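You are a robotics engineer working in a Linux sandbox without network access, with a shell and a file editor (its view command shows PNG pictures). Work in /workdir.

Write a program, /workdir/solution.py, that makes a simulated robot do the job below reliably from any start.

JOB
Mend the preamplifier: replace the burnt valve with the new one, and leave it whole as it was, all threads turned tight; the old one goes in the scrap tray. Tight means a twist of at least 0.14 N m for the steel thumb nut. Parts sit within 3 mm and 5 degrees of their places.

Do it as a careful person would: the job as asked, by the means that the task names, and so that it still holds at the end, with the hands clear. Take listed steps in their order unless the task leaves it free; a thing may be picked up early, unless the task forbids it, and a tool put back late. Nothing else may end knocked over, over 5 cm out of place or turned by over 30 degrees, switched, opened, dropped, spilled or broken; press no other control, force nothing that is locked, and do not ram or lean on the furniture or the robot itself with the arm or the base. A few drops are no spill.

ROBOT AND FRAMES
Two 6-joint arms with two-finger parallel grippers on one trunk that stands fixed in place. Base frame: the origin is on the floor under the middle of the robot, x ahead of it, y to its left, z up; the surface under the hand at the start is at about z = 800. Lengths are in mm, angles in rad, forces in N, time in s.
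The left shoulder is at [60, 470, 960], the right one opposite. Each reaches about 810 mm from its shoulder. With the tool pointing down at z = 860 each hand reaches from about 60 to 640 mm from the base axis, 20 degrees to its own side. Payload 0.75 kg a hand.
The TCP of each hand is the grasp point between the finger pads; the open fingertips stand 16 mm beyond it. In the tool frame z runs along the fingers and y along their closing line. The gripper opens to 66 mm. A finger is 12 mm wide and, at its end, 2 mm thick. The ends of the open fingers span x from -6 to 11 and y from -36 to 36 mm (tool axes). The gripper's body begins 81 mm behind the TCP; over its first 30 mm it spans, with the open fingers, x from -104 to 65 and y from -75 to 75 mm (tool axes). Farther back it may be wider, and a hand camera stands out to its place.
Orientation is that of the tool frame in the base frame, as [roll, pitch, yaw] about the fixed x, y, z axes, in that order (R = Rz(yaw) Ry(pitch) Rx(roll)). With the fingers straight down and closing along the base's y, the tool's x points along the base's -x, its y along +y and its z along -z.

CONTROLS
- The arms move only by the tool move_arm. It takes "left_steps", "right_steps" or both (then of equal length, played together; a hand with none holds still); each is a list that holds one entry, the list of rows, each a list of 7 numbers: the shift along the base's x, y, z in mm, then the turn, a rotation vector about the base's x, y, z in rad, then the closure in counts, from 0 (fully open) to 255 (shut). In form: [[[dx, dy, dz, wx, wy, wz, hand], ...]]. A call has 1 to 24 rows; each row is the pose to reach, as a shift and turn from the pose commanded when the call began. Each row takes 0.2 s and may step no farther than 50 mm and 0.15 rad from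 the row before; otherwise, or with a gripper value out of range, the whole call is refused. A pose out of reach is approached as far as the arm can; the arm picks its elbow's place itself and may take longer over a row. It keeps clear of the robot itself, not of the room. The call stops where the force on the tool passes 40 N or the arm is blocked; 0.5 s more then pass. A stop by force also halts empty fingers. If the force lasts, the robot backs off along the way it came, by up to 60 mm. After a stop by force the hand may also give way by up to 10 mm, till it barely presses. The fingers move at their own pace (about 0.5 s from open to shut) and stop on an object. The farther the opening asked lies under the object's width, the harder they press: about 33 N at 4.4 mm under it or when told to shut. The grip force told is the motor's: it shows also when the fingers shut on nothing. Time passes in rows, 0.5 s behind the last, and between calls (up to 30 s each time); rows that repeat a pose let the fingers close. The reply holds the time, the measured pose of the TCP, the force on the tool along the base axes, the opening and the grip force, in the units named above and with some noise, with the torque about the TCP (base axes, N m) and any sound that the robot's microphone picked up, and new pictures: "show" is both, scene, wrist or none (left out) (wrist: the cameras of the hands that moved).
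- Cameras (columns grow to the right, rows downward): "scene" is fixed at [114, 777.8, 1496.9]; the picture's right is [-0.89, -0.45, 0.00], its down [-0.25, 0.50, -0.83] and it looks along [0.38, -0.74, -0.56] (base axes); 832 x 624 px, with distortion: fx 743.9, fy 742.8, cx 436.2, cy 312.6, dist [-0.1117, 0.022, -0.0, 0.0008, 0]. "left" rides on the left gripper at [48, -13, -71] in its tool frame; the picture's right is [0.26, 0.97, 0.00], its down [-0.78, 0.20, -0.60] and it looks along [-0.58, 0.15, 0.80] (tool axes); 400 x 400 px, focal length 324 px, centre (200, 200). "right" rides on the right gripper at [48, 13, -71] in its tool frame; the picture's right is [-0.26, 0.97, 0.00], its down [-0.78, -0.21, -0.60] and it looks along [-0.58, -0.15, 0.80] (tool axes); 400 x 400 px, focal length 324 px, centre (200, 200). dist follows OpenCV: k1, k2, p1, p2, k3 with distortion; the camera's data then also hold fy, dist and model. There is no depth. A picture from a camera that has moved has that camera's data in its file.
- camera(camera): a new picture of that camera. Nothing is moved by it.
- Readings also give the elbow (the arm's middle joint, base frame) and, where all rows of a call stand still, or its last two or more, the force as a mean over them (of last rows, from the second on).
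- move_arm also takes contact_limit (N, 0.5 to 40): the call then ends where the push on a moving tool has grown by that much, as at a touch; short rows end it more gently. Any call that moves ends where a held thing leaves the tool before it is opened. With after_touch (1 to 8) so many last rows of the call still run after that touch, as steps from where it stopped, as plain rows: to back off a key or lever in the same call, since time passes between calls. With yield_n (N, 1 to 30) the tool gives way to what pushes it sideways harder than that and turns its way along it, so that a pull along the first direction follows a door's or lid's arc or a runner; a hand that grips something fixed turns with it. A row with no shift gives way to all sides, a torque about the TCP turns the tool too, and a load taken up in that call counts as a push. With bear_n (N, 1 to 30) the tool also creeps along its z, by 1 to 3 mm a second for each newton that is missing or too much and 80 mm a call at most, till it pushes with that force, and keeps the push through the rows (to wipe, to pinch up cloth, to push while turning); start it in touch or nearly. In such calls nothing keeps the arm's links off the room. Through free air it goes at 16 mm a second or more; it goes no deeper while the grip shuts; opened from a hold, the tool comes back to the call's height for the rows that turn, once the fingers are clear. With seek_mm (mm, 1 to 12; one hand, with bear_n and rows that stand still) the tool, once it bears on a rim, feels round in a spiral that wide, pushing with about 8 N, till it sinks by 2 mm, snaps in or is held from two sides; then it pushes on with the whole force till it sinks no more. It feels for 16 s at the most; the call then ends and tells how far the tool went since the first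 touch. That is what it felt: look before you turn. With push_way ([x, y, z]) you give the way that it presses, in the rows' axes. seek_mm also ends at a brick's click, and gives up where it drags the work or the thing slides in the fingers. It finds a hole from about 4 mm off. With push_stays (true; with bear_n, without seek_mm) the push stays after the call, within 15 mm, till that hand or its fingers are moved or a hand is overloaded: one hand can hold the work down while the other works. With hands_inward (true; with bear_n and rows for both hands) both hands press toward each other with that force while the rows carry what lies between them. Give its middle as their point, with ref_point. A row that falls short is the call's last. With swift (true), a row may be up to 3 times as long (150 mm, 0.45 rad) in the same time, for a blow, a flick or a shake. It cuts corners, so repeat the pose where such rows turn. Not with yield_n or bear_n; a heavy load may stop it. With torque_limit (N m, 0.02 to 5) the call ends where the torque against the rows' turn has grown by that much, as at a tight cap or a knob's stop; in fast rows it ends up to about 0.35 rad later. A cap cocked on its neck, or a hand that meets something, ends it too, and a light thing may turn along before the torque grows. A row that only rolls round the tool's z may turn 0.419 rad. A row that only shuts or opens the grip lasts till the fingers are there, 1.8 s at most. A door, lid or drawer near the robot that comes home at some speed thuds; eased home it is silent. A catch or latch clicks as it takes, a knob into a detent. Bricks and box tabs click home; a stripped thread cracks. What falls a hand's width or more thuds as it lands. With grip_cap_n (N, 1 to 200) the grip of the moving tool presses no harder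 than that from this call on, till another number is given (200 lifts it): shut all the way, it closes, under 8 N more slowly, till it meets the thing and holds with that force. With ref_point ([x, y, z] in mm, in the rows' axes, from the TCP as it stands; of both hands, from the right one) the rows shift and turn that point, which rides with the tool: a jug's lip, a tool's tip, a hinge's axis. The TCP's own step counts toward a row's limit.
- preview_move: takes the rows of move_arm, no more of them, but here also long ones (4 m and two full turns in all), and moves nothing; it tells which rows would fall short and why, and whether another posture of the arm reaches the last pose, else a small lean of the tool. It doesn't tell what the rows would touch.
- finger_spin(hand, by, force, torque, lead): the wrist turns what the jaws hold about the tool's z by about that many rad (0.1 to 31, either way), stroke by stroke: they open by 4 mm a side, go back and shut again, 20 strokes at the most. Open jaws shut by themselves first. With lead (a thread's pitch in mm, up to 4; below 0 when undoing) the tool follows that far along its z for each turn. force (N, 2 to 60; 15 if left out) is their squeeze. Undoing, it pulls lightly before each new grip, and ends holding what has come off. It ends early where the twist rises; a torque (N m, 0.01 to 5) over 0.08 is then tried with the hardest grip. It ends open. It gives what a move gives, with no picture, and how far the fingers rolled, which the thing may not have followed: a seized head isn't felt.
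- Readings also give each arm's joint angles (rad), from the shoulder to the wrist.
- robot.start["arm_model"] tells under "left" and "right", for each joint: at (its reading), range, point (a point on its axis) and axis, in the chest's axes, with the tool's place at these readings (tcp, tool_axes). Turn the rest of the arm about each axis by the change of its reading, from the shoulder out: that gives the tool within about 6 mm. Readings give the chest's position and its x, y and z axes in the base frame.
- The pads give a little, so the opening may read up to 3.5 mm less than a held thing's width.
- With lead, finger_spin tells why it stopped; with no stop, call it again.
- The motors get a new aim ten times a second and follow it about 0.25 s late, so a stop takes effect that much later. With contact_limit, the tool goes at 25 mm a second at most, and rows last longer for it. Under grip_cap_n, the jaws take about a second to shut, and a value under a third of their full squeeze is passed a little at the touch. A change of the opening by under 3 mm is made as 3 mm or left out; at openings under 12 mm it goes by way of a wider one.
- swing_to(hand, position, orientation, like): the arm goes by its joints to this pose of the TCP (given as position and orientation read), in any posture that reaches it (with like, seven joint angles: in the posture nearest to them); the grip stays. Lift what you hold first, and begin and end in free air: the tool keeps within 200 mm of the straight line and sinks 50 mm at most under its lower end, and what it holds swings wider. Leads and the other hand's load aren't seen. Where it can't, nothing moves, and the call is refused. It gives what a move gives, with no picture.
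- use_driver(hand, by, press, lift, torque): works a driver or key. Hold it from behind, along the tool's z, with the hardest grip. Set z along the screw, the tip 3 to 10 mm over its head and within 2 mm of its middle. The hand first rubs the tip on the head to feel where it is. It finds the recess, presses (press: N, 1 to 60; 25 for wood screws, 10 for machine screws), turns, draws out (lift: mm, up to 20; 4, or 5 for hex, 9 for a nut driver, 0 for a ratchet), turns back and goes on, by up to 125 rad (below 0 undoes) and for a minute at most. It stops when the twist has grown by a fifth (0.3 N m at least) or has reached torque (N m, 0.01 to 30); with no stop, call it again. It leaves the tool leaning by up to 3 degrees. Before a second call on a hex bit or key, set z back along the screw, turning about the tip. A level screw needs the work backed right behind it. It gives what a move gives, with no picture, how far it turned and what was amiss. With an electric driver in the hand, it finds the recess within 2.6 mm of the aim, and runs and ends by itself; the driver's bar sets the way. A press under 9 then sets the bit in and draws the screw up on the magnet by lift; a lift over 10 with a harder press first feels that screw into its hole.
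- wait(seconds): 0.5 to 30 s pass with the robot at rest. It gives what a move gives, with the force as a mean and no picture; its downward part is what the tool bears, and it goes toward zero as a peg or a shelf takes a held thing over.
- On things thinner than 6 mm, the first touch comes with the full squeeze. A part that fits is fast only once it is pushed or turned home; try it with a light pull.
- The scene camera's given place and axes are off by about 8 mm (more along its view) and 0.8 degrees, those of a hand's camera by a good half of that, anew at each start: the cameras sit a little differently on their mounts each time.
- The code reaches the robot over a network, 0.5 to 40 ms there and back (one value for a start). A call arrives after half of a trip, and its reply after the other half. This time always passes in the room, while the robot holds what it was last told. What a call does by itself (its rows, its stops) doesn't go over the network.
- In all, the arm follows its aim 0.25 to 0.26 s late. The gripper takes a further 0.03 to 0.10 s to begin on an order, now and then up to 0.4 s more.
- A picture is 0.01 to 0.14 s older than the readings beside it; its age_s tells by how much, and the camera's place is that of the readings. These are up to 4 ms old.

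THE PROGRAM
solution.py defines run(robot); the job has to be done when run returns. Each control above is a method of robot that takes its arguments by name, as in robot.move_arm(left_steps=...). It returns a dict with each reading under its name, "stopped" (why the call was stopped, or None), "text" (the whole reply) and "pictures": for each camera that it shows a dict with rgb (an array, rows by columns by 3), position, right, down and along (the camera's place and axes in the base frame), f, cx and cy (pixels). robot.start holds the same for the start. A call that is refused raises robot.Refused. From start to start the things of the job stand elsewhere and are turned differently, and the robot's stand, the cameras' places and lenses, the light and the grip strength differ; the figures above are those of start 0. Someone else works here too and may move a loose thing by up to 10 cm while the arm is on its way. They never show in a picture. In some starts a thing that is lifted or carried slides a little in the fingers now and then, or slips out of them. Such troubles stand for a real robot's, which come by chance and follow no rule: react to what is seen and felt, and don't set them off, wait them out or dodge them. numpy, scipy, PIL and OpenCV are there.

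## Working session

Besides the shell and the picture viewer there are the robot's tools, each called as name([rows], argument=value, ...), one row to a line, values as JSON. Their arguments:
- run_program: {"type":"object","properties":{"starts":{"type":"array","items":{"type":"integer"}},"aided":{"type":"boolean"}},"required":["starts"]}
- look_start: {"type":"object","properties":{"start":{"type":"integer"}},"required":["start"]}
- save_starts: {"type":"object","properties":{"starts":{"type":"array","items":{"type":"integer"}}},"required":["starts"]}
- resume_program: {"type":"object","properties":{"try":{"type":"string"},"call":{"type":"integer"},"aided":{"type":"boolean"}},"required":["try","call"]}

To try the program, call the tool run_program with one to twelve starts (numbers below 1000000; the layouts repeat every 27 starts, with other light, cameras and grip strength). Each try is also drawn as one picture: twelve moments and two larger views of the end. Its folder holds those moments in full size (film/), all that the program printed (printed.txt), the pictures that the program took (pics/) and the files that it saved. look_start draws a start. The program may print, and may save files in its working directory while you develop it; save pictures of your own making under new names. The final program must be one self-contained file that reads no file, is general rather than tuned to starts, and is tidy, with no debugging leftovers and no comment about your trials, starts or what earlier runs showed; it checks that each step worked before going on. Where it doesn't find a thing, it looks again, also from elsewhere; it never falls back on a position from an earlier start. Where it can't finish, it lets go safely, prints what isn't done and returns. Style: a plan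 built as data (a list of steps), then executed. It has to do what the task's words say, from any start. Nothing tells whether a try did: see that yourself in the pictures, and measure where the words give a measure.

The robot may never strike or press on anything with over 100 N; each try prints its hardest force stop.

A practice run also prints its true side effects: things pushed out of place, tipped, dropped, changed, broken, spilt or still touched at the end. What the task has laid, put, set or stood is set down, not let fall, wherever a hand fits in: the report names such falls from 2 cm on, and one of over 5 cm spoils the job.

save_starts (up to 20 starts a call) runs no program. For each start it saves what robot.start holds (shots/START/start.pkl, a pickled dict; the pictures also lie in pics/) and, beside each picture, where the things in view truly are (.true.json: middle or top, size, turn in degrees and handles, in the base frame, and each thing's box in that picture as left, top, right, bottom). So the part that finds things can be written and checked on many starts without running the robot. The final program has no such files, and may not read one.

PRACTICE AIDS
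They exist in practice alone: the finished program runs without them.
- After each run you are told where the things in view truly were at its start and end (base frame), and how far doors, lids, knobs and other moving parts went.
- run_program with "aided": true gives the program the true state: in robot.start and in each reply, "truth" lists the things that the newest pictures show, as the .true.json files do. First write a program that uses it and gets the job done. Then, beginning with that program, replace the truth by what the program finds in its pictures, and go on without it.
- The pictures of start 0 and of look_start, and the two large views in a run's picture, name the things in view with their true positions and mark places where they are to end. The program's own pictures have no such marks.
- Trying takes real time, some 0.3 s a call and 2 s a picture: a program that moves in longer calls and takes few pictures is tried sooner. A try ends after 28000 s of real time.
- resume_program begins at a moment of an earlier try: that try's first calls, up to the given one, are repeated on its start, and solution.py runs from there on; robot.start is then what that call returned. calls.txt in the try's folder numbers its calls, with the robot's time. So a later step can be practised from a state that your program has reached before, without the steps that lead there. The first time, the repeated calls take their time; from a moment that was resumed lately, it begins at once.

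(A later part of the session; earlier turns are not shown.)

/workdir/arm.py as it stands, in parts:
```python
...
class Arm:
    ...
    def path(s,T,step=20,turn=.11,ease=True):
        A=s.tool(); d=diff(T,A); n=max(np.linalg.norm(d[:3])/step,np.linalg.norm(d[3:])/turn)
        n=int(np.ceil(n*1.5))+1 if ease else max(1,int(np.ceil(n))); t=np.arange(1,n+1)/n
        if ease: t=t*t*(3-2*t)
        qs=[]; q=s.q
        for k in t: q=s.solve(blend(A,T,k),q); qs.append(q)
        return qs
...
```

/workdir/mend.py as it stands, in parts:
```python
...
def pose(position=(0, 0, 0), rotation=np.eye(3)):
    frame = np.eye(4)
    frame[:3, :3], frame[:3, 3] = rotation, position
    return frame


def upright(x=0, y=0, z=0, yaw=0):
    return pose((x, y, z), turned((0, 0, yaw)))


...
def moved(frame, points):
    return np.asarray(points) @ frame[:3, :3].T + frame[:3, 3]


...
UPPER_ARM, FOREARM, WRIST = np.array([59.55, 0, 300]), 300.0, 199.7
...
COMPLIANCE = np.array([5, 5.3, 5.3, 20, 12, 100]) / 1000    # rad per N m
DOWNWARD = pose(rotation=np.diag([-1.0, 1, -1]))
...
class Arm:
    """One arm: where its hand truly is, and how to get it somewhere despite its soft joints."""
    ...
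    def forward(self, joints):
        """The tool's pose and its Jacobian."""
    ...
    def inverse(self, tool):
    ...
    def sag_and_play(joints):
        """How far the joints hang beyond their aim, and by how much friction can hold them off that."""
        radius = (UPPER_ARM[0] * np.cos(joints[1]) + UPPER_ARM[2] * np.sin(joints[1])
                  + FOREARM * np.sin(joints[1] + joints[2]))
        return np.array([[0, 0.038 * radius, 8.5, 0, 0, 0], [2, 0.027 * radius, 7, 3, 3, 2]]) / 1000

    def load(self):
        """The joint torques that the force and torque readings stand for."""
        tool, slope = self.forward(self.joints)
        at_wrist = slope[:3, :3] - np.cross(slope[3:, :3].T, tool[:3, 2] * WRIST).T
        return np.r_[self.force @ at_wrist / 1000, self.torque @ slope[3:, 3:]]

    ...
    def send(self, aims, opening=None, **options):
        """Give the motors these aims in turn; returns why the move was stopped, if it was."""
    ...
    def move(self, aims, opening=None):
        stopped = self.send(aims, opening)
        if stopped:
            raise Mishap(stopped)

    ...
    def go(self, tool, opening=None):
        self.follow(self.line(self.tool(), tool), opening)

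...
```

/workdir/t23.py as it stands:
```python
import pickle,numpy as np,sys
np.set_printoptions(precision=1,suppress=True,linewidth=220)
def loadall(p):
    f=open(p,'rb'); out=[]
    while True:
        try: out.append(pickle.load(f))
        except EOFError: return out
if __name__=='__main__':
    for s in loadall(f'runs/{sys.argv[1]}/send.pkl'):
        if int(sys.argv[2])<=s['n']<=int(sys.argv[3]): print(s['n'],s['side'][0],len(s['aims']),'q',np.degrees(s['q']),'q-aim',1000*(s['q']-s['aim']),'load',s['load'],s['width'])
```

View /workdir/v/a.png

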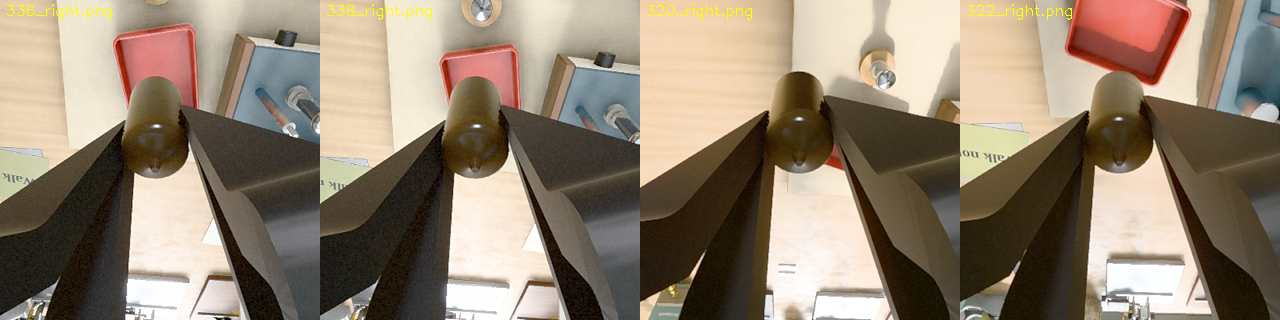

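```bash
cd /workdir && cat > t24.py <<'E'
from t23 import *
import mend as M
S=[s for s in loadall(f'runs/{sys.argv[1]}/send.pkl') if int(sys.argv[2])<=s['n']<=int(sys.argv[3])]
np.set_printoptions(precision=0,suppress=True,linewidth=220,formatter={'float':lambda x:f'{x:4.0f}'})
for s in S:
    sag,play=M.Arm.sag_and_play(s['q'])
    print(s['n'],len(s['aims']),'daim',1000*(s['aims'][-1]-s['aim0']),'dq',1000*(s['q']-s['q0']),'lag',1000*(s['q']-s['aim']-sag),'felt',1000*M.COMPLIANCE*s['load'])
E
python3 t24.py 022_start19 290 312; python3 t24.py 022_start19 256 270
```

```text
290 4 daim [  -2    2  113   -5 -116    2] dq [  -3    4  113    0 -121    1] lag [   2   -9   11    4   -8   -2] felt [  -3   -0   -5    0    3   -4]
292 3 daim [   0  -35  -12   -2    2   -4] dq [   1   -0  -31   -6   14    0] lag [   1   18    6   -0   -4    2] felt [  -0   18   -0   -2    3   -1]
293 3 daim [   0   29   13    6    3   -1] dq [  -0    5    5    5   10   -1] lag [   0   -7   -2   -1    4    2] felt [   0   -9    4   -3   -3    4]
294 4 daim [   0   22   80   -5 -101    0] dq [  -1   18   75    1  -98   -6] lag [  -0  -10   -7    5    6   -4] felt [  -1  -12   -8   -1    4    5]
295 3 daim [   2  -26  -16   -2   -1    6] dq [   0   -1   -3   -6   -7    9] lag [  -2   14    6    0   -1    0] felt [  -1   15    5   -2    2   -5]
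296 3 daim [   1   -2   -1    6    9   -4] dq [   1   -2   -4    5   10   -5] lag [  -2   14    2   -1   -0   -1] felt [  -1   11    8    1   -3   -1]
297 3 daim [   0   27   10   -5   -3    3] dq [  -0    8   -2    0    0    2] lag [  -2   -6  -10    4    4   -2] felt [   3   -8    2    1   -3   -1]
298 3 daim [   0  -21  -14   -2    9    0] dq [   1   -0   -0   -6    2    3] lag [  -1   15    5   -0   -3    1] felt [  -2   17    3    2   -1    1]
299 3 daim [  -4   -3   -3    6    2   -3] dq [  -1   -0   -8    6    3   -2] lag [   2   18   -0   -1   -2    2] felt [   2   15   -0   -2    1    0]
300 2 daim [   0   18   -0    0    0    0] dq [   0   -1    0    0    4    0] lag [   2   -1    0   -0    3    2] felt [   3    2    4    0    1   -0]
301 1 daim [   0    0    0    0    0    0] dq [   0   -0   -8   -0    6    0] lag [   2   -1   -7   -0    8    2] felt [   2   -3    1    0    0    0]
302 3 daim [   0  -25  -55    0   60    0] dq [  -1   -2  -60    0   62    0] lag [   1   21  -12   -0   10    3] felt [  -1   14    9    0   -4   -2]
304 28 daim [-373 -516  810    6 -253 -374] dq [-373 -551  814    4 -264 -373] lag [   0  -10   -5   -2   -3    2] felt [  -1   -8   -7    2    3    6]
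306 3 daim [   3   16   23   -5  -39    3] dq [   3   24   14   -6  -32    4] lag [  -2   -6   -7   -1    2    1] felt [   1   -9   -6    2    3    3]
308 3 daim [   1  -22  -11    5    4   -4] dq [   2    5   -6    2    3    1] lag [  -1   17    4   -4   -2    7] felt [   0   13    9   -2   -4   -9]
309 3 daim [  -4   -4   -5    1    6   -5] dq [  -1   -1   -5    4    5   -3] lag [   2   20    4   -1   -2    8] felt [  -0   16    9   -3   -3   -4]
310 3 daim [   0   -2    0   -6    2   -2] dq [  -2   -4   -2   -1    4  -11] lag [  -0   18    2    4   -1   -1] felt [  -1   15   10    3   -4    2]
311 3 daim [   3   23   11   -1   -6    9] dq [   1    1    3   -6   -7   13] lag [  -3   -4   -6   -1   -2    3] felt [  -1   -7   -1    2   -1    4]
312 3 daim [   1   14   17    6  -25   -3] dq [   0    2   14    2  -22    0] lag [  -3  -16   -9   -6    1    6] felt [  -0  -29  -25   -4    6   -3]
258 36 daim [-943 -819  273    6  605  103] dq [-939 -841  262    2  602  101] lag [   3    2    0   -1   -4    1] felt [   2    8   -1    2   -3   -1]
260 40 daim [1036 1266 -1121    3 -179 -529] dq [1036 1263 -1113    5 -180 -529] lag [  -1  -10    6   -1   -5   -2] felt [  -1  -10    2   -1   -3    2]
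262 4 daim [   7    9  113   -6  -97    4] dq [   5    8  105   -6  -92    5] lag [  -4   -7  -11   -1    5   -1] felt [   0  -12   -7   -0    3   -2]
264 3 daim [   4  -22  -16    6   12    0] dq [   9   -2    8    0   -3    4] lag [  -1   14    9   -6   -9    2] felt [  -1   17   -2   -2    2    3]
265 3 daim [  -7   -5   -5    3    4   -4] dq [  -2   -1   -4    2    9   -5] lag [   4   18   10   -7   -4    1] felt [   2   22   10   -2   -3    1]
266 4 daim [  -1   43  100   -3 -111    3] dq [  -1   22   72   -0  -93    4] lag [   5   -3  -18   -4   14    2] felt [  -0  -11   -5   -0    2   -2]
267 3 daim [  -2  -22  -16    1    7   -4] dq [  -5    0   -4    2   -1   -6] lag [   1   18   -4   -3    5   -1] felt [  -0   14    8   -2   -3   -3]
268 3 daim [   5   -4  -11    0   10    3] dq [   0   -0  -19    1   14   -0] lag [  -4   22  -11   -1    9   -4] felt [   2   10    6   -3   -3   -3]
269 3 daim [   2   29    6   -5    0    2] dq [   3    9   -3   -5    5    4] lag [  -3    2  -21   -1   14   -2] felt [  -3   -7    6    2   -3   -2]
270 3 daim [  -4  -14    2    4    7   -5] dq [  -0    0   -0    0    3    0] lag [   1   16  -23   -5   10    3] felt [   0    6   -1   -1   -3   -2]
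```

```bash
cd /workdir && cat > solution.py <<'E'
import sys; sys.path.insert(0,'/workdir')
from mend import *
def run(robot):
    np.set_printoptions(precision=0,suppress=True,linewidth=220,formatter={'float':lambda x:f'{x:4.0f}'})
    f=open('trace.txt','w'); a=Arm(robot,'left'); b=Arm(robot,'right'); b.go(upright(300,-440,1130)@DOWNWARD)
    def show(tag,q0):
        sag,_=a.sag_and_play(a.joints); print(tag,'dq',1000*(a.joints-q0),'lag',1000*(a.joints-a.aim-sag),'felt',1000*COMPLIANCE*a.load(),file=f,flush=True)
    def step(tag,aims):
        q0=a.joints; a.move(aims); show(tag,q0)
    a.go(upright(250,20,1100)@DOWNWARD); a.go(upright(250,-75,900,-1.2)@DOWNWARD); show('at',a.joints); print(np.degrees(a.joints),norm(moved(a.told,(0,0,-WRIST))-a.shoulder),file=f)
    for k in range(3): step('zero',[a.aim]*3)
    for k in range(8): step('in.3',[a.inverse(pose((-.1,.3,0))@a.forward(a.aim)[0])]*2)
    for k in range(8): step('out.3',[a.inverse(pose((.1,-.3,0))@a.forward(a.aim)[0])]*2)
    e=np.eye(6)
    for s in(-1,1,-1,1): step(f'j2 {s}',[a.aim+s*e[1]*.026*p for p in(.5,1,1)])
    for k in range(4): step('wig',[a.aim+e[5]*p for p in(.1,-.1,.1,-.1,0,0)])
    for s in(-1,1): 
        step(f'j123 {s}',[a.aim+s*np.array([.002,.006,.006,0,0,0])])
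        for k in range(2): step('wig',[a.aim+e[5]*p for p in(.1,-.1,.1,-.1,0,0)])
    for j in(0,3,4):
        for s in(1,1,1,1,1,-1,-1,-1,-1,-1): step(f'j{j+1} {s}',[a.aim+s*e[j]*(.0015 if j==0 else .003)])
    r=robot.move_arm(left_steps=[[[0,-40,0,0,0,0,0],[0,-80,0,0,0,0,0]]]); print([l for l in r['text'].split('\n') if not l.startswith(('left_','right_','chest'))],r['stopped'],r['left_position'],file=f)
    r=robot.move_arm(left_steps=[[[0,20,0,0,0,0,0]]]); print([l for l in r['text'].split('\n') if not l.startswith(('left_','right_','chest'))],r['stopped'],r['left_position'],file=f)
E
```

```text
(no output)
```

run_program(starts=[24], aided=true)

```text
start 24: the program ran to its end; ended at 75 s after 68 calls; force stops 0; side effects: none; picture: runs/023_start24/film.png
truly, at the start (base frame, mm): valve guard middle [490.0, 215.0, 933.0], turned -90.0 degrees; tall valve middle [490.0, 265.0, 898.0], turned -90.0 degrees; tall valve middle [490.0, 165.0, 898.0], turned -90.0 degrees; new valve middle [410.0, 5.0, 846.0], turned 90.0 degrees; screening can middle [490.0, 215.0, 891.0], turned -90.0 degrees; steel thumb nut middle [490.0, 305.0, 949.0], turned -90.0 degrees; steel thumb nut middle [490.0, 125.0, 949.0], turned -90.0 degrees; scrap tray top [404.0, -85.0, 819.0], turned -28.0 degrees; preamplifier chassis middle [514.0, 215.0, 884.0], turned -90.0 degrees; repair board middle [480.0, 245.0, 813.0], turned -90.0 degrees; map sheet middle [450.0, -480.0, 800.0], its own corners [[555.0, -331.0, 800.0], [345.0, -331.0, 800.0], [345.0, -628.0, 800.0], [555.0, -628.0, 800.0]], 100% lying open; scrap tray middle [404.0, -85.0, 828.0], turned -28.0 degrees
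truly, at the end (base frame, mm): valve guard middle [490.0, 215.0, 933.0], turned -90.0 degrees; tall valve middle [490.0, 265.0, 898.0], turned -90.0 degrees; tall valve middle [490.0, 165.0, 898.0], turned -90.0 degrees; new valve middle [410.0, 5.0, 846.0], turned 90.0 degrees; screening can middle [490.0, 215.0, 891.0], turned -90.0 degrees; steel thumb nut middle [490.0, 305.0, 949.0], turned -90.0 degrees; steel thumb nut middle [490.0, 125.0, 949.0], turned -90.0 degrees; scrap tray top [404.0, -85.0, 819.0], turned -28.0 degrees; scrap tray middle [404.0, -85.0, 828.0], turned -28.0 degrees; map sheet middle [450.0, -480.0, 800.0], its own corners [[555.0, -331.0, 800.0], [345.0, -331.0, 800.0], [345.0, -628.0, 800.0], [555.0, -628.0, 800.0]], 100% lying open; repair board middle [480.0, 245.0, 813.0], turned -90.0 degrees; preamplifier chassis middle [514.0, 215.0, 884.0], turned -90.0 degrees
```

```bash
cd /workdir && cat runs/023_start24/trace.txt | cut -c1-400
```

```text
at dq [   0    0    0    0    0    0] lag [   2   -2  -13   -2   12    7] felt [  -0  -11   -1   -1    3    3]
[  71   55   33   -0   93    2] 595.3399801459119
zero dq [  -1   -0    1    2   -5   -2] lag [   1   -3  -12   -0    7    5] felt [   2   -5   -2   -1    4    1]
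zero dq [   0    0   -0    0   -0    0] lag [   1   -2  -12   -0    7    5] felt [  -1   -7   -3   -1    4    4]
zero dq [  -0    0    0    0   -0    0] lag [   1   -2  -12   -0    7    5] felt [  -2   -8   -4   -2    3    1]
in.3 dq [  -0    0    0    0   -0    0] lag [   1    1  -18   -0   10    5] felt [   1   -8   -4   -1    3    4]
in.3 dq [   0   -0    9    0   -7   -2] lag [   1    3  -13   -0    5    3] felt [  -1   -0   -5   -2    3    5]
in.3 dq [   0   -1    2    0   -1    0] lag [   1    5  -17   -0    6    3] felt [   3    1   -3   -1    3   -0]
in.3 dq [  -0    0    0   -0    0   -0] lag [   1    8  -22   -0    8    3] felt [  -3   -0   -4   -3    3    5]
in.3 dq [   0   -1    7    0   -2    0] lag [   1   10  -20    0    9    3] felt [   1    5   -3   -2    4    5]
in.3 dq [  -0   -1   14    0   -9   -0] lag [   1   11  -11    0    2    3] felt [  -0    7   -4   -1    3    1]
in.3 dq [  -0    2   -4   -0    3   -0] lag [   1   15  -19    0    7    3] felt [   0    4    6   -2   -4    3]
in.3 dq [  -0   -2    3    0   -1   -1] lag [   1   16  -21    0    8    3] felt [   1    9   -2   -1    3    1]
out.3 dq [  -0   -0    0   -0    0   -0] lag [   1   13  -16    0    6    3] felt [   3    7   -3   -1    2    3]
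out.3 dq [  -0   -0    5    0   -5    0] lag [   1   11   -6    0   -1    3] felt [   4    9   -3   -1    3    3]
out.3 dq [   0   -0    1    0    0    0] lag [   1    8    0    0   -3    3] felt [   0   10   -2   -0    3   -1]
out.3 dq [  -0    1   -3   -0    2   -0] lag [   1    6    3    0   -4    3] felt [  -0    5    5   -1   -4    2]
out.3 dq [  -0    1  -16    0   11   -0] lag [   1    4   -8    1    4    2] felt [  -0   -1    6   -1   -4   -1]
out.3 dq [   0    0   -1    0    1    0] lag [   1    2   -4    1    2    3] felt [  -2   -3    4   -1   -3    1]
out.3 dq [   0    3  -18   -1    7    1] lag [   1    2  -17   -0    6    3] felt [   1   -6    5   -1   -4    1]
out.3 dq [   0    0   -1    0    1    0] lag [   1   -1  -12   -0    5    3] felt [  -0   -9    3   -2   -4    0]
j2 -1 dq [  -0   -1   -0   -2    1   -1] lag [   1   24  -13   -2    5    2] felt [   0   16    4   -2   -1    2]
j2 1 dq [   0    2   -6   -1    5    0] lag [   1    1  -18   -4   11    3] felt [  -1   -8    1    2   -1   -1]
j2 -1 dq [  -0    1   -7    2   -0   -0] lag [   1   27  -25   -2   10    3] felt [  -1   11    8   -1   -3    0]
j2 1 dq [  -0   -1    1   -2   -5   -0] lag [   1    0  -24   -4    6    3] felt [  -0   -6   -2    3    0   -1]
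wig dq [  -0    2    2    4    2   -7] lag [   1    2  -22   -0    8   -4] felt [   1   -6   -4   -1    4   -6]
wig dq [   0    0    2   -3   -4    4] lag [   1    3  -20   -4    3   -1] felt [   0   -8   -3    1    1   -0]
wig dq [   0   -1   13    0   -5   -1] lag [   1    2   -8   -4   -1   -2] felt [  -0   -0   -4    1    3   -0]
wig dq [  -0   -0    9    2   -6   -4] lag [   1    1    1   -2   -7   -5] felt [  -1    4   -3   -2    4   -2]
j123 -1 dq [  -1    2  -16    0   12    1] lag [   2   10   -9   -2    5   -4] felt [   2    1    5   -2   -4    0]
wig dq [  -0   -3   10    1  -11   -1] lag [   1    7    1   -0   -6   -5] felt [  -2   12   -2    1    3   -3]
wig dq [   0    1   -3   -2    2   -2] lag [   2    7   -2   -2   -4   -7] felt [  -2    6    3   -1    1   -2]
j123 1 dq [   2   -2    7   -2   -6   10] lag [   2   -0   -1   -4  -10    3] felt [  -1    5   -2    2    2   -3]
wig dq [   0    1   -6    3   11   -8] lag [   2    1   -7   -2    1   -5] felt [   1    1   -2   -1    4   -5]
wig dq [   0    1   -2   -0    5   -0] lag [   2    2   -9   -2    6   -5] felt [  -1   -4    5   -2   -4   -3]
j1 1 dq [  -0   -1    2    0   -1    1] lag [   0    1   -8   -2    4   -4] felt [  -0   -0    2   -2   -1   -3]
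j1 1 dq [  -0    0    0    0    0    2] lag [  -1    1   -8   -2    4   -2] felt [   0   -6   -2   -1    2   -0]
j1 1 dq [   0   -0   -0   -0   -1    0] lag [  -3    1   -8   -2    4   -2] felt [  -3   -4    2   -2   -2    0]
j1 1 dq [   1    1   -2   -0   -0    1] lag [  -4    2   -9   -2    4   -0] felt [   0   -6    3   -2   -4   -2]
j1 1 dq [   3   -2    7    2   -5    0] lag [  -2   -0   -2   -0   -1    0] felt [   2   -1   -5   -2    3   -0]
j1 -1 dq [   0    2   -0    0   -0   -3] lag [  -1    2   -3   -0   -1   -3] felt [   4   -3    4   -2   -3    1]
j1 -1 dq [   0   -1    1   -3   -0   -1] lag [   1    1   -1   -3   -2   -4] felt [  -1    1    4    2   -3   -5]
j1 -1 dq [   0   -0   -0   -1   -0    0] lag [   3    1   -1   -4   -2   -4] felt [   1    1    2    2   -2   -5]
j1 -1 dq [   0    0    0    0    0    0] lag [   4    1   -1   -4   -2   -4] felt [   3   -2    1    2   -2   -1]
j1 -1 dq [  -2   -0    1    1   -1    2] lag [   4    1   -1   -2   -3   -1] felt [   1    1   -4   -2    4   -3]
j4 1 dq [  -1    1   -2    2    1    0] lag [   2    2   -3   -4   -2   -1] felt [   3   -5    2   -1   -2    0]
j4 1 dq [  -0   -1    1   -0   -1   -0] lag [   2    1   -1   -7   -3   -1] felt [  -1    0   -2   -1    1   -0]
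j4 1 dq [   0    0   -0    0    0    3] lag [   3    1   -1   -9   -2    2] felt [   1    1    1   -2   -0    2]
j4 1 dq [  -0    0   -1   11    1   -0] lag [   2    2   -3   -2   -1    2] felt [   1   -5    1   -2   -1    2]
j4 1 dq [   0    0   -1    0    1    0] lag [   2    2   -4   -5   -1    2] felt [   2   -6    3   -2   -3   -0]
j4 -1 dq [  -0   -0   -0   -0   -0   -0] lag [   2    2   -4   -2   -1    1] felt [  -1   -2    5   -2   -3    2]
j4 -1 dq [  -0    1   -9   -4    6   -0] lag [   2    3  -13   -3    5    1] felt [  -1   -6    4    2   -3    4]
j4 -1 dq [  -0   -1    2   -2   -1   -0] lag [   2    2  -12   -1    3    1] felt [   1   -0   -1    2    2   -2]
j4 -1 dq [   1    0    0   -2    0    0] lag [   3    2  -11   -0    4    1] felt [   1   -1   -2    2    2   -2]
j4 -1 dq [  -0   -0    0   -2    0   -0] lag [   2    2  -11    1    4    1] felt [  -0   -2   -4    2    3    3]
j5 1 dq [  -0    0    0    0   -0    0] lag [   2    2  -11    1    1    1] felt [   1   -0   -3    2    4   -0]
j5 1 dq [  -0    1   -1   -1    9   -0] lag [   2    3  -12   -0    7    1] felt [  -0   -4    5    2   -3   -2]
j5 1 dq [  -0   -0    0   -0    0   -0] lag [   2    3  -12   -0    4    1] felt [  -1    3    2    2    0   -0]
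j5 1 dq [  -0   -2   11    0   -6   -0] lag [   2    1   -1   -0   -5    1] felt [   1    7   -3    2    4   -3]
j5 1 dq [   1    1    6   -2    1    0] lag [   2    2    5   -2   -8    1] felt [  -2    6    6    1   -3    2]
j5 -1 dq [  -0    1  -13   -1    8    1] lag [   2    3   -8   -3    4    2] felt [  -0   -3    5    1   -3    5]
j5 -1 dq [   0    0   -1    0    1    0] lag [   2    3   -9   -3    7    2] felt [   2   -2    6    1   -3    1]
j5 -1 dq [  -0   -1    2    1   -8   -0] lag [   2    2   -8   -3    3    2] felt [   0   -2   -2   -2    4    2]
j5 -1 dq [   0    2  -17    0    7    0] lag [   2    4  -25   -2   13    2] felt [   1  -12    1   -2   -3    2]
j5 -1 dq [   0    1   -1    0    0    0] lag [   2    5  -27   -2   16    2] felt [   1  -10    1   -2   -2    3]
['time_s: 74.7', 'left hand out of reach, approached as far as the arm can: row 1 (row 1: the arm is stretched; short by 28.0 mm and 0.0 rad)', "left joints allow a turn about the tool's z of: [2.967, -2.967]"] None [252.5, -90.9, 901.4]
['time_s: 75.5', "left joints allow a turn about the tool's z of: [2.967, -2.967]"] None [247.8, -70.8, 887.0]
```

```bash
cd /workdir; ls; cat build.sh; cat ed.py; wc -l src/*; cat src/10_geometry.py src/20_shapes.py
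```

```text
__pycache__
arm.py
build.sh
dev.py
devrun.py
dims.py
ed.py
fing.py
fits.pkl
fits2.pkl
id.pkl
kin.py
mend.py
model.py
mont.py
pics
runs
shots
sk.py
solution.py
src
start0
summ.py
t1.py
t10.py
t11.py
t2.py
t20.py
t21.py
t22.py
t23.py
t24.py
t3.py
t4.py
t5.py
t6.py
t7.py
t8.py
t9.py
v
vis.py
zoom.py
#!/bin/bash
cd /workdir && cat src/[0-9]*.py > mend.py && python3 -m py_compile mend.py
def sub(p,a,b):
    import glob
    p=glob.glob(f'/workdir/src/{p}*.py')[0] if p.isdigit() else p
    s=open(p).read(); assert s.count(a)==1,(p,a,s.count(a)); open(p,'w').write(s.replace(a,b))
def block(p,start,end,new):
    """Replace from the line holding `start` up to (not including) `end`."""
    import glob
    p=glob.glob(f'/workdir/src/{p}*.py')[0]; s=open(p).read(); assert s.count(start)==1,(start,s.count(start))
    i=s.index(start); j=s.index(end,i+len(start)) if end else len(s); open(p,'w').write(s[:i]+new+s[j:])
   93 src/10_geometry.py
  240 src/20_shapes.py
  194 src/30_vision.py
  317 src/40_arm.py
  455 src/50_job.py
 1299 total
"""Mend the preamplifier: change its burnt valve and put every part back.

Places are given in the amplifier's frame: the origin is on the floor under the
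middle socket, x runs from the front panel to the back, y to the left, z up (mm).
Each arm learns where it is in that frame from the edges that its camera sees.
"""
from dataclasses import dataclass

import cv2
import numpy as np
from numpy.linalg import inv, norm, solve
from scipy.spatial.transform import Rotation

PLAN = [
    ("find_work", "amplifier"),
    ("take_off", "left nut"),
    ("take_off", "right nut"),
    ("take_off", "guard"),
    ("take_off", "can"),
    ("scrap", "burnt valve"),
    ("put_on", "new valve"),
    ("put_on", "can"),
    ("put_on", "guard"),
    ("put_on", "left nut"),
    ("put_on", "right nut"),
    ("inspect", "amplifier"),
]
ATTEMPTS = 6
DEG = np.pi / 180


class Mishap(Exception):
    """A step did not work out; it is begun anew from what can be seen."""


# ---------------------------------------------------------------- poses

def turned(vector):
    return Rotation.from_rotvec(vector).as_matrix()


def pose(position=(0, 0, 0), rotation=np.eye(3)):
    frame = np.eye(4)
    frame[:3, :3], frame[:3, 3] = rotation, position
    return frame


def upright(x=0, y=0, z=0, yaw=0):
    return pose((x, y, z), turned((0, 0, yaw)))


def raised(frame, by):
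    return pose((0, 0, by)) @ frame


def nudged(frame, step):
    """The frame shifted by step[:3] and turned on the spot by step[3:]."""
    return pose(frame[:3, 3] + step[:3], turned(step[3:]) @ frame[:3, :3])


def between(to, start):
    """The step that nudges `start` onto `to`."""
    turn = Rotation.from_matrix(to[:3, :3] @ start[:3, :3].T).as_rotvec()
    return np.r_[to[:3, 3] - start[:3, 3], turn]


def about(point, turn):
    rotation = turned(turn)
    return pose(point - rotation @ point, rotation)


def moved(frame, points):
    return np.asarray(points) @ frame[:3, :3].T + frame[:3, 3]


def unit(vectors):
    return vectors / np.maximum(norm(vectors, axis=-1, keepdims=True), 1e-9)


def heading(vector):
    return np.arctan2(vector[1], vector[0])


def slopes(function, size, step=1e-5):
    """The Jacobian of a function at zero."""
    origin = function(np.zeros(size))
    return np.stack([(function(step * way) - origin) / step for way in np.eye(size)], -1)


def spread(*sigmas):
    return np.diag(np.concatenate([np.atleast_1d(sigma) for sigma in sigmas]) ** 2.0)


# ---------------------------------------------------------------- shapes

BOARD = 815.0
ANY = np.zeros(3)
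BLUER = np.array([-1, 0, 1]) / np.sqrt(2)
LIGHTER = np.ones(3) / np.sqrt(3)


class Shape:
    """Edges to look for, and upright boxes and cylinders that hide or obstruct."""

    def __init__(self):
        self.edges = np.zeros((0, 9))       # point, direction, change of colour across it
        self.boxes = np.zeros((0, 6))       # low corner, high corner
        self.cylinders = np.zeros((0, 6))   # x, y, radius, bottom, top, points on each flank
        self.domes = np.zeros((0, 5))       # x, y, z of the base, radius, height

    def add(self, points, ways, change):
        rows = np.hstack(np.broadcast_arrays(points, ways, change))
        self.edges = np.vstack([self.edges, rows])

    def line(self, start, end, count, change=ANY):
        start, end = np.array(start, float), np.array(end, float)
        parts = (np.arange(count)[:, None] + 0.5) / count
        self.add(start + parts * (end - start), unit(end - start), change)

    def ring(self, x, y, z, radius, count=40, change=ANY):
        angles = np.arange(count) * 2 * np.pi / count
        out = np.c_[np.cos(angles), np.sin(angles), 0 * angles]
        self.add((x, y, z) + radius * out, np.cross((0, 0, 1), out), change)

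    def box(self, xs, ys, zs):
        self.boxes = np.vstack([self.boxes, np.sort([xs, ys, zs]).T.ravel()])

    def cylinder(self, x, y, radius, bottom, top, flank=0):
        self.cylinders = np.vstack([self.cylinders, (x, y, radius, bottom, top, flank)])

    def dome(self, x, y, z, radius, height):
        self.domes = np.vstack([self.domes, (x, y, z, radius, height)])

    def include(self, other, frame):
        """Add another shape that stands square to this one."""
        self.add(moved(frame, other.edges[:, :3]), other.edges[:, 3:6] @ frame[:3, :3].T, other.edges[:, 6:])
        for box in other.boxes:
            self.box(*moved(frame, box.reshape(2, 3)).T)
        for x, y, radius, bottom, top, flank in other.cylinders:
            x, y, z = moved(frame, (x, y, 0))
            self.cylinder(x, y, radius, bottom + z, top + z, flank)
        for dome in other.domes:
            self.dome(*moved(frame, dome[:3]), *dome[3:])
        return self

    def edges_from(self, eye):
        """The edges, with the outlines of cylinders and domes as seen from the eye."""
        seen = Shape()
        for x, y, radius, bottom, top, count in self.cylinders[self.cylinders[:, 5] > 0]:
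            way = eye[:2] - (x, y)
            half = np.arccos(min(1, radius / max(norm(way), 1e-6)))
            for angle in (heading(way) - half, heading(way) + half):
                spot = (x + radius * np.cos(angle), y + radius * np.sin(angle))
                seen.line((*spot, bottom), (*spot, top), int(count))
        angles = (np.arange(20)[:, None] + 0.5) * np.pi / 20
        for *centre, radius, height in self.domes:
            scale = np.array([radius, radius, height])
            way = (eye - centre) / scale
            sight, depth = unit(way), 1 / max(norm(way), 1.01)
            aside = unit(np.cross((1e-6, 0, 1), sight))
            halves = ((np.cross(aside, (0, 0, 1)), 0), (np.cross(sight, aside), depth))   # near base, far limb
            for out, inset in halves:
                arc = inset * sight + np.sqrt(1 - inset ** 2) * (np.cos(angles) * aside + np.sin(angles) * out)
                seen.add(centre + scale * arc, unit(scale * (np.cos(angles) * out - np.sin(angles) * aside)), ANY)
        return np.vstack([self.edges, seen.edges])

    def hides(self, points, eye, slack=0.25):
        """Which points have a solid between them and the eye."""
        start, ray = points[:, None], (eye - points)[:, None] + 1e-9
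        near = (self.boxes[:, :3] + slack - start) / ray
        far = (self.boxes[:, 3:] - slack - start) / ray
        enter, leave = np.minimum(near, far).max(-1), np.maximum(near, far).min(-1)
        hidden = (np.maximum(enter, 0) < np.minimum(leave, 1)).any(1)
        offset = start[..., :2] - self.cylinders[:, :2]
        a, b = (ray[..., :2] ** 2).sum(-1), (offset * ray[..., :2]).sum(-1)
        c = (offset ** 2).sum(-1) - (self.cylinders[:, 2] - slack) ** 2
        root = np.sqrt(np.maximum(b * b - a * c, 0))
        near = (self.cylinders[:, 3] + slack - start[..., 2]) / ray[..., 2]
        far = (self.cylinders[:, 4] - slack - start[..., 2]) / ray[..., 2]
        enter = np.maximum((-b - root) / a, np.minimum(near, far))
        leave = np.minimum((-b + root) / a, np.maximum(near, far))
        return hidden | (np.maximum(enter, 0) < np.minimum(leave, 1)).any(1)

    def gaps(self, points):
        """For each solid, how near the points come to it or to the space under it."""
        flat, z = points[:, None, :2], points[:, None, 2]
        beside = np.maximum(self.boxes[:, :2] - flat, flat - self.boxes[:, 3:5])
        aside = np.hstack([norm(np.maximum(beside, 0), axis=-1),
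                           norm(flat - self.cylinders[:, :2], axis=-1) - self.cylinders[:, 2]])
        above = z - np.r_[self.boxes[:, 5], self.cylinders[:, 4]]
        return np.hypot(np.maximum(aside, 0), np.maximum(above, 0)).min(0)


def chassis_shape():
    shape, plate, cheek = Shape(), 859.4, 860.5
    shape.box((-44, 105), (-110, 110), (BOARD, plate))
    shape.line((-44, 110, plate), (-44, -110, plate), 90, BLUER)
    shape.line((105, -110, plate), (105, 110, plate), 70, BLUER)
    shape.box((61, 102), (-42, 42), (plate, 909))                       # transformer
    shape.cylinder(0, 0, 11.65, plate, 866.7)                           # socket
    shape.ring(0, 0, 866.7, 11.65)
    shape.ring(0, 0, 866.7, 6.45, 30)
    for side in (-1, 1):
        inner, outer = 110 * side, 119.8 * side
        shape.box((-46, 106.5), (inner, outer), (BOARD, cheek))         # wooden cheek
        shape.line((-44, inner, cheek), (105, inner, cheek), 60, -side * BLUER)
        shape.line((-46, outer, cheek), (106.5, outer, cheek), 60)
        shape.line((-46, outer, BOARD), (106.5, outer, BOARD), 30)
        for x, y in ((-46, inner), (-46, outer), (106.5, outer)):
            shape.line((x, y, BOARD + 3), (x, y, cheek - 2), 14)
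        shape.box((-57, -44), (66 * side, 86 * side), (829, 849))       # knob
        shape.cylinder(80.5, 78 * side, 13.3, plate, 901.8)             # capacitor
        shape.ring(80.5, 78 * side, 901.8, 13.3, 32)
        shape.cylinder(0, 90 * side, 4.6, plate, 940, 20)               # post and its stud
        shape.cylinder(0, 90 * side, 2.5, 940, 953)
        for radius, top in ((10.7, 922), (8, 929), (4, 933)):           # tall valve
            shape.cylinder(0, 50 * side, radius, plate, top)
    return shape


def guard_shape():
    shape, top = Shape(), 16.8
    for side in (-1, 1):
        shape.box((75 * side, 105 * side), (-25.9, 25.9), (top - 1.5, top))
        shape.box((-75, 75), (23 * side, 26 * side), (0.5, top))
        shape.line((105 * side, -25.9, top), (105 * side, 25.9, top), 20)
        shape.line((75 * side, -23, top), (75 * side, 23, top), 16)
        shape.line((-105, 25.9 * side, top), (105, 25.9 * side, top), 64)
        shape.line((-75, 26 * side, 0.5), (75, 26 * side, 0.5), 50)
    for x in 13.2 * np.arange(-5, 6):
        shape.box((x - 3, x + 3), (-23, 23), (15.5, 17))
        for side in (-3, 3):
            shape.line((x + side, -23, 17), (x + side, 23, 17), 5)
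    return shape


def nut_shape():
    shape = Shape()
    shape.cylinder(0, 0, 10.7, 4, 14, 5)
    shape.ring(0, 0, 14, 10.7)
    shape.ring(0, 0, 4, 10.7)
    shape.ring(0, 0, 14, 2.5, 12)
    return shape


def can_shape():
    shape = Shape()
    shape.cylinder(0, 0, 14.2, 0, 60, 16)
    shape.ring(0, 0, 60, 14.2)
    shape.ring(0, 0, 60, 5.9, 20)
    shape.ring(0, 0, 0, 14.2)
    return shape


def valve_shape():
    shape = Shape()
    shape.cylinder(0, 0, 9.7, 6.5, 41.5, 12)
    shape.cylinder(0, 0, 2, 41.5, 53)
    shape.dome(0, 0, 41.5, 9.7, 8)
    shape.ring(0, 0, 6.5, 9.7, 30)
    return shape


def holder_shape():
    shape = Shape()
    shape.cylinder(0, 0, 19.9, 0, 12)
    shape.ring(0, 0, 12, 19.9, 60)
    shape.ring(0, 0, 0, 19.9, 60)
    return shape


def tray_shape():
    shape = Shape()
    for side in (-1, 1):
        shape.box((52 * side, 55 * side), (-42.5, 42.5), (0, 26))
        shape.box((-55, 55), (39.5 * side, 42.5 * side), (0, 26))
    return shape


def leaflet_shape():
    shape = Shape()
    shape.box((0, 150), (-215, 215), (0, 250))
    return shape


@dataclass
class Kind:
    """What the hand has to know of a part; heights count from its foot."""
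    shape: Shape
    fixing: str     # "thread", "plug" or "rest"
    height: float
    pinch: float    # height at which the pads take it
    width: float    # the gripper's reading when it holds the part
    opening: float  # the gripper's opening on the way to and from it
    draw: float     # how far it has to move straight up to get clear of its seat
    round: bool = True


NUT = Kind(nut_shape(), "thread", 14, 10, 20.2, 34, 13)
GUARD = Kind(guard_shape(), "rest", 17, 12, 51.2, 66, 14, round=False)
CAN = Kind(can_shape(), "plug", 60, 46, 27.1, 44, 55)
VALVE = Kind(valve_shape(), "plug", 53, 34, 19.1, 34, 7)


@dataclass
class Thing:
    name: str
    shape: Shape
    place: np.ndarray
    state: str = "loose"        # or "mounted", "held", "scrapped"
    kind: Kind = None
    seat: np.ndarray = None     # where a part belongs


def things_of_the_job():
    def part(name, kind, seat):
        return Thing(name, kind.shape, seat, "mounted", kind, seat)

    socket = upright(0, 0, 862)
    things = [
        Thing("amplifier", chassis_shape(), upright(), "mounted"),
        part("left nut", NUT, upright(0, 90, 942)),
        part("right nut", NUT, upright(0, -90, 942)),
        part("guard", GUARD, upright(0, 0, 925, -np.pi / 2)),
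        part("can", CAN, upright(0, 0, 861)),
        part("burnt valve", VALVE, socket),
        Thing("new valve", VALVE.shape, upright(-80, -210, BOARD + 5), "loose", VALVE, socket),
        Thing("holder", holder_shape(), upright(-80, -210, BOARD)),
        Thing("leaflet", leaflet_shape(), upright(143, 165, BOARD)),
    ]
    return {thing.name: thing for thing in things}
```

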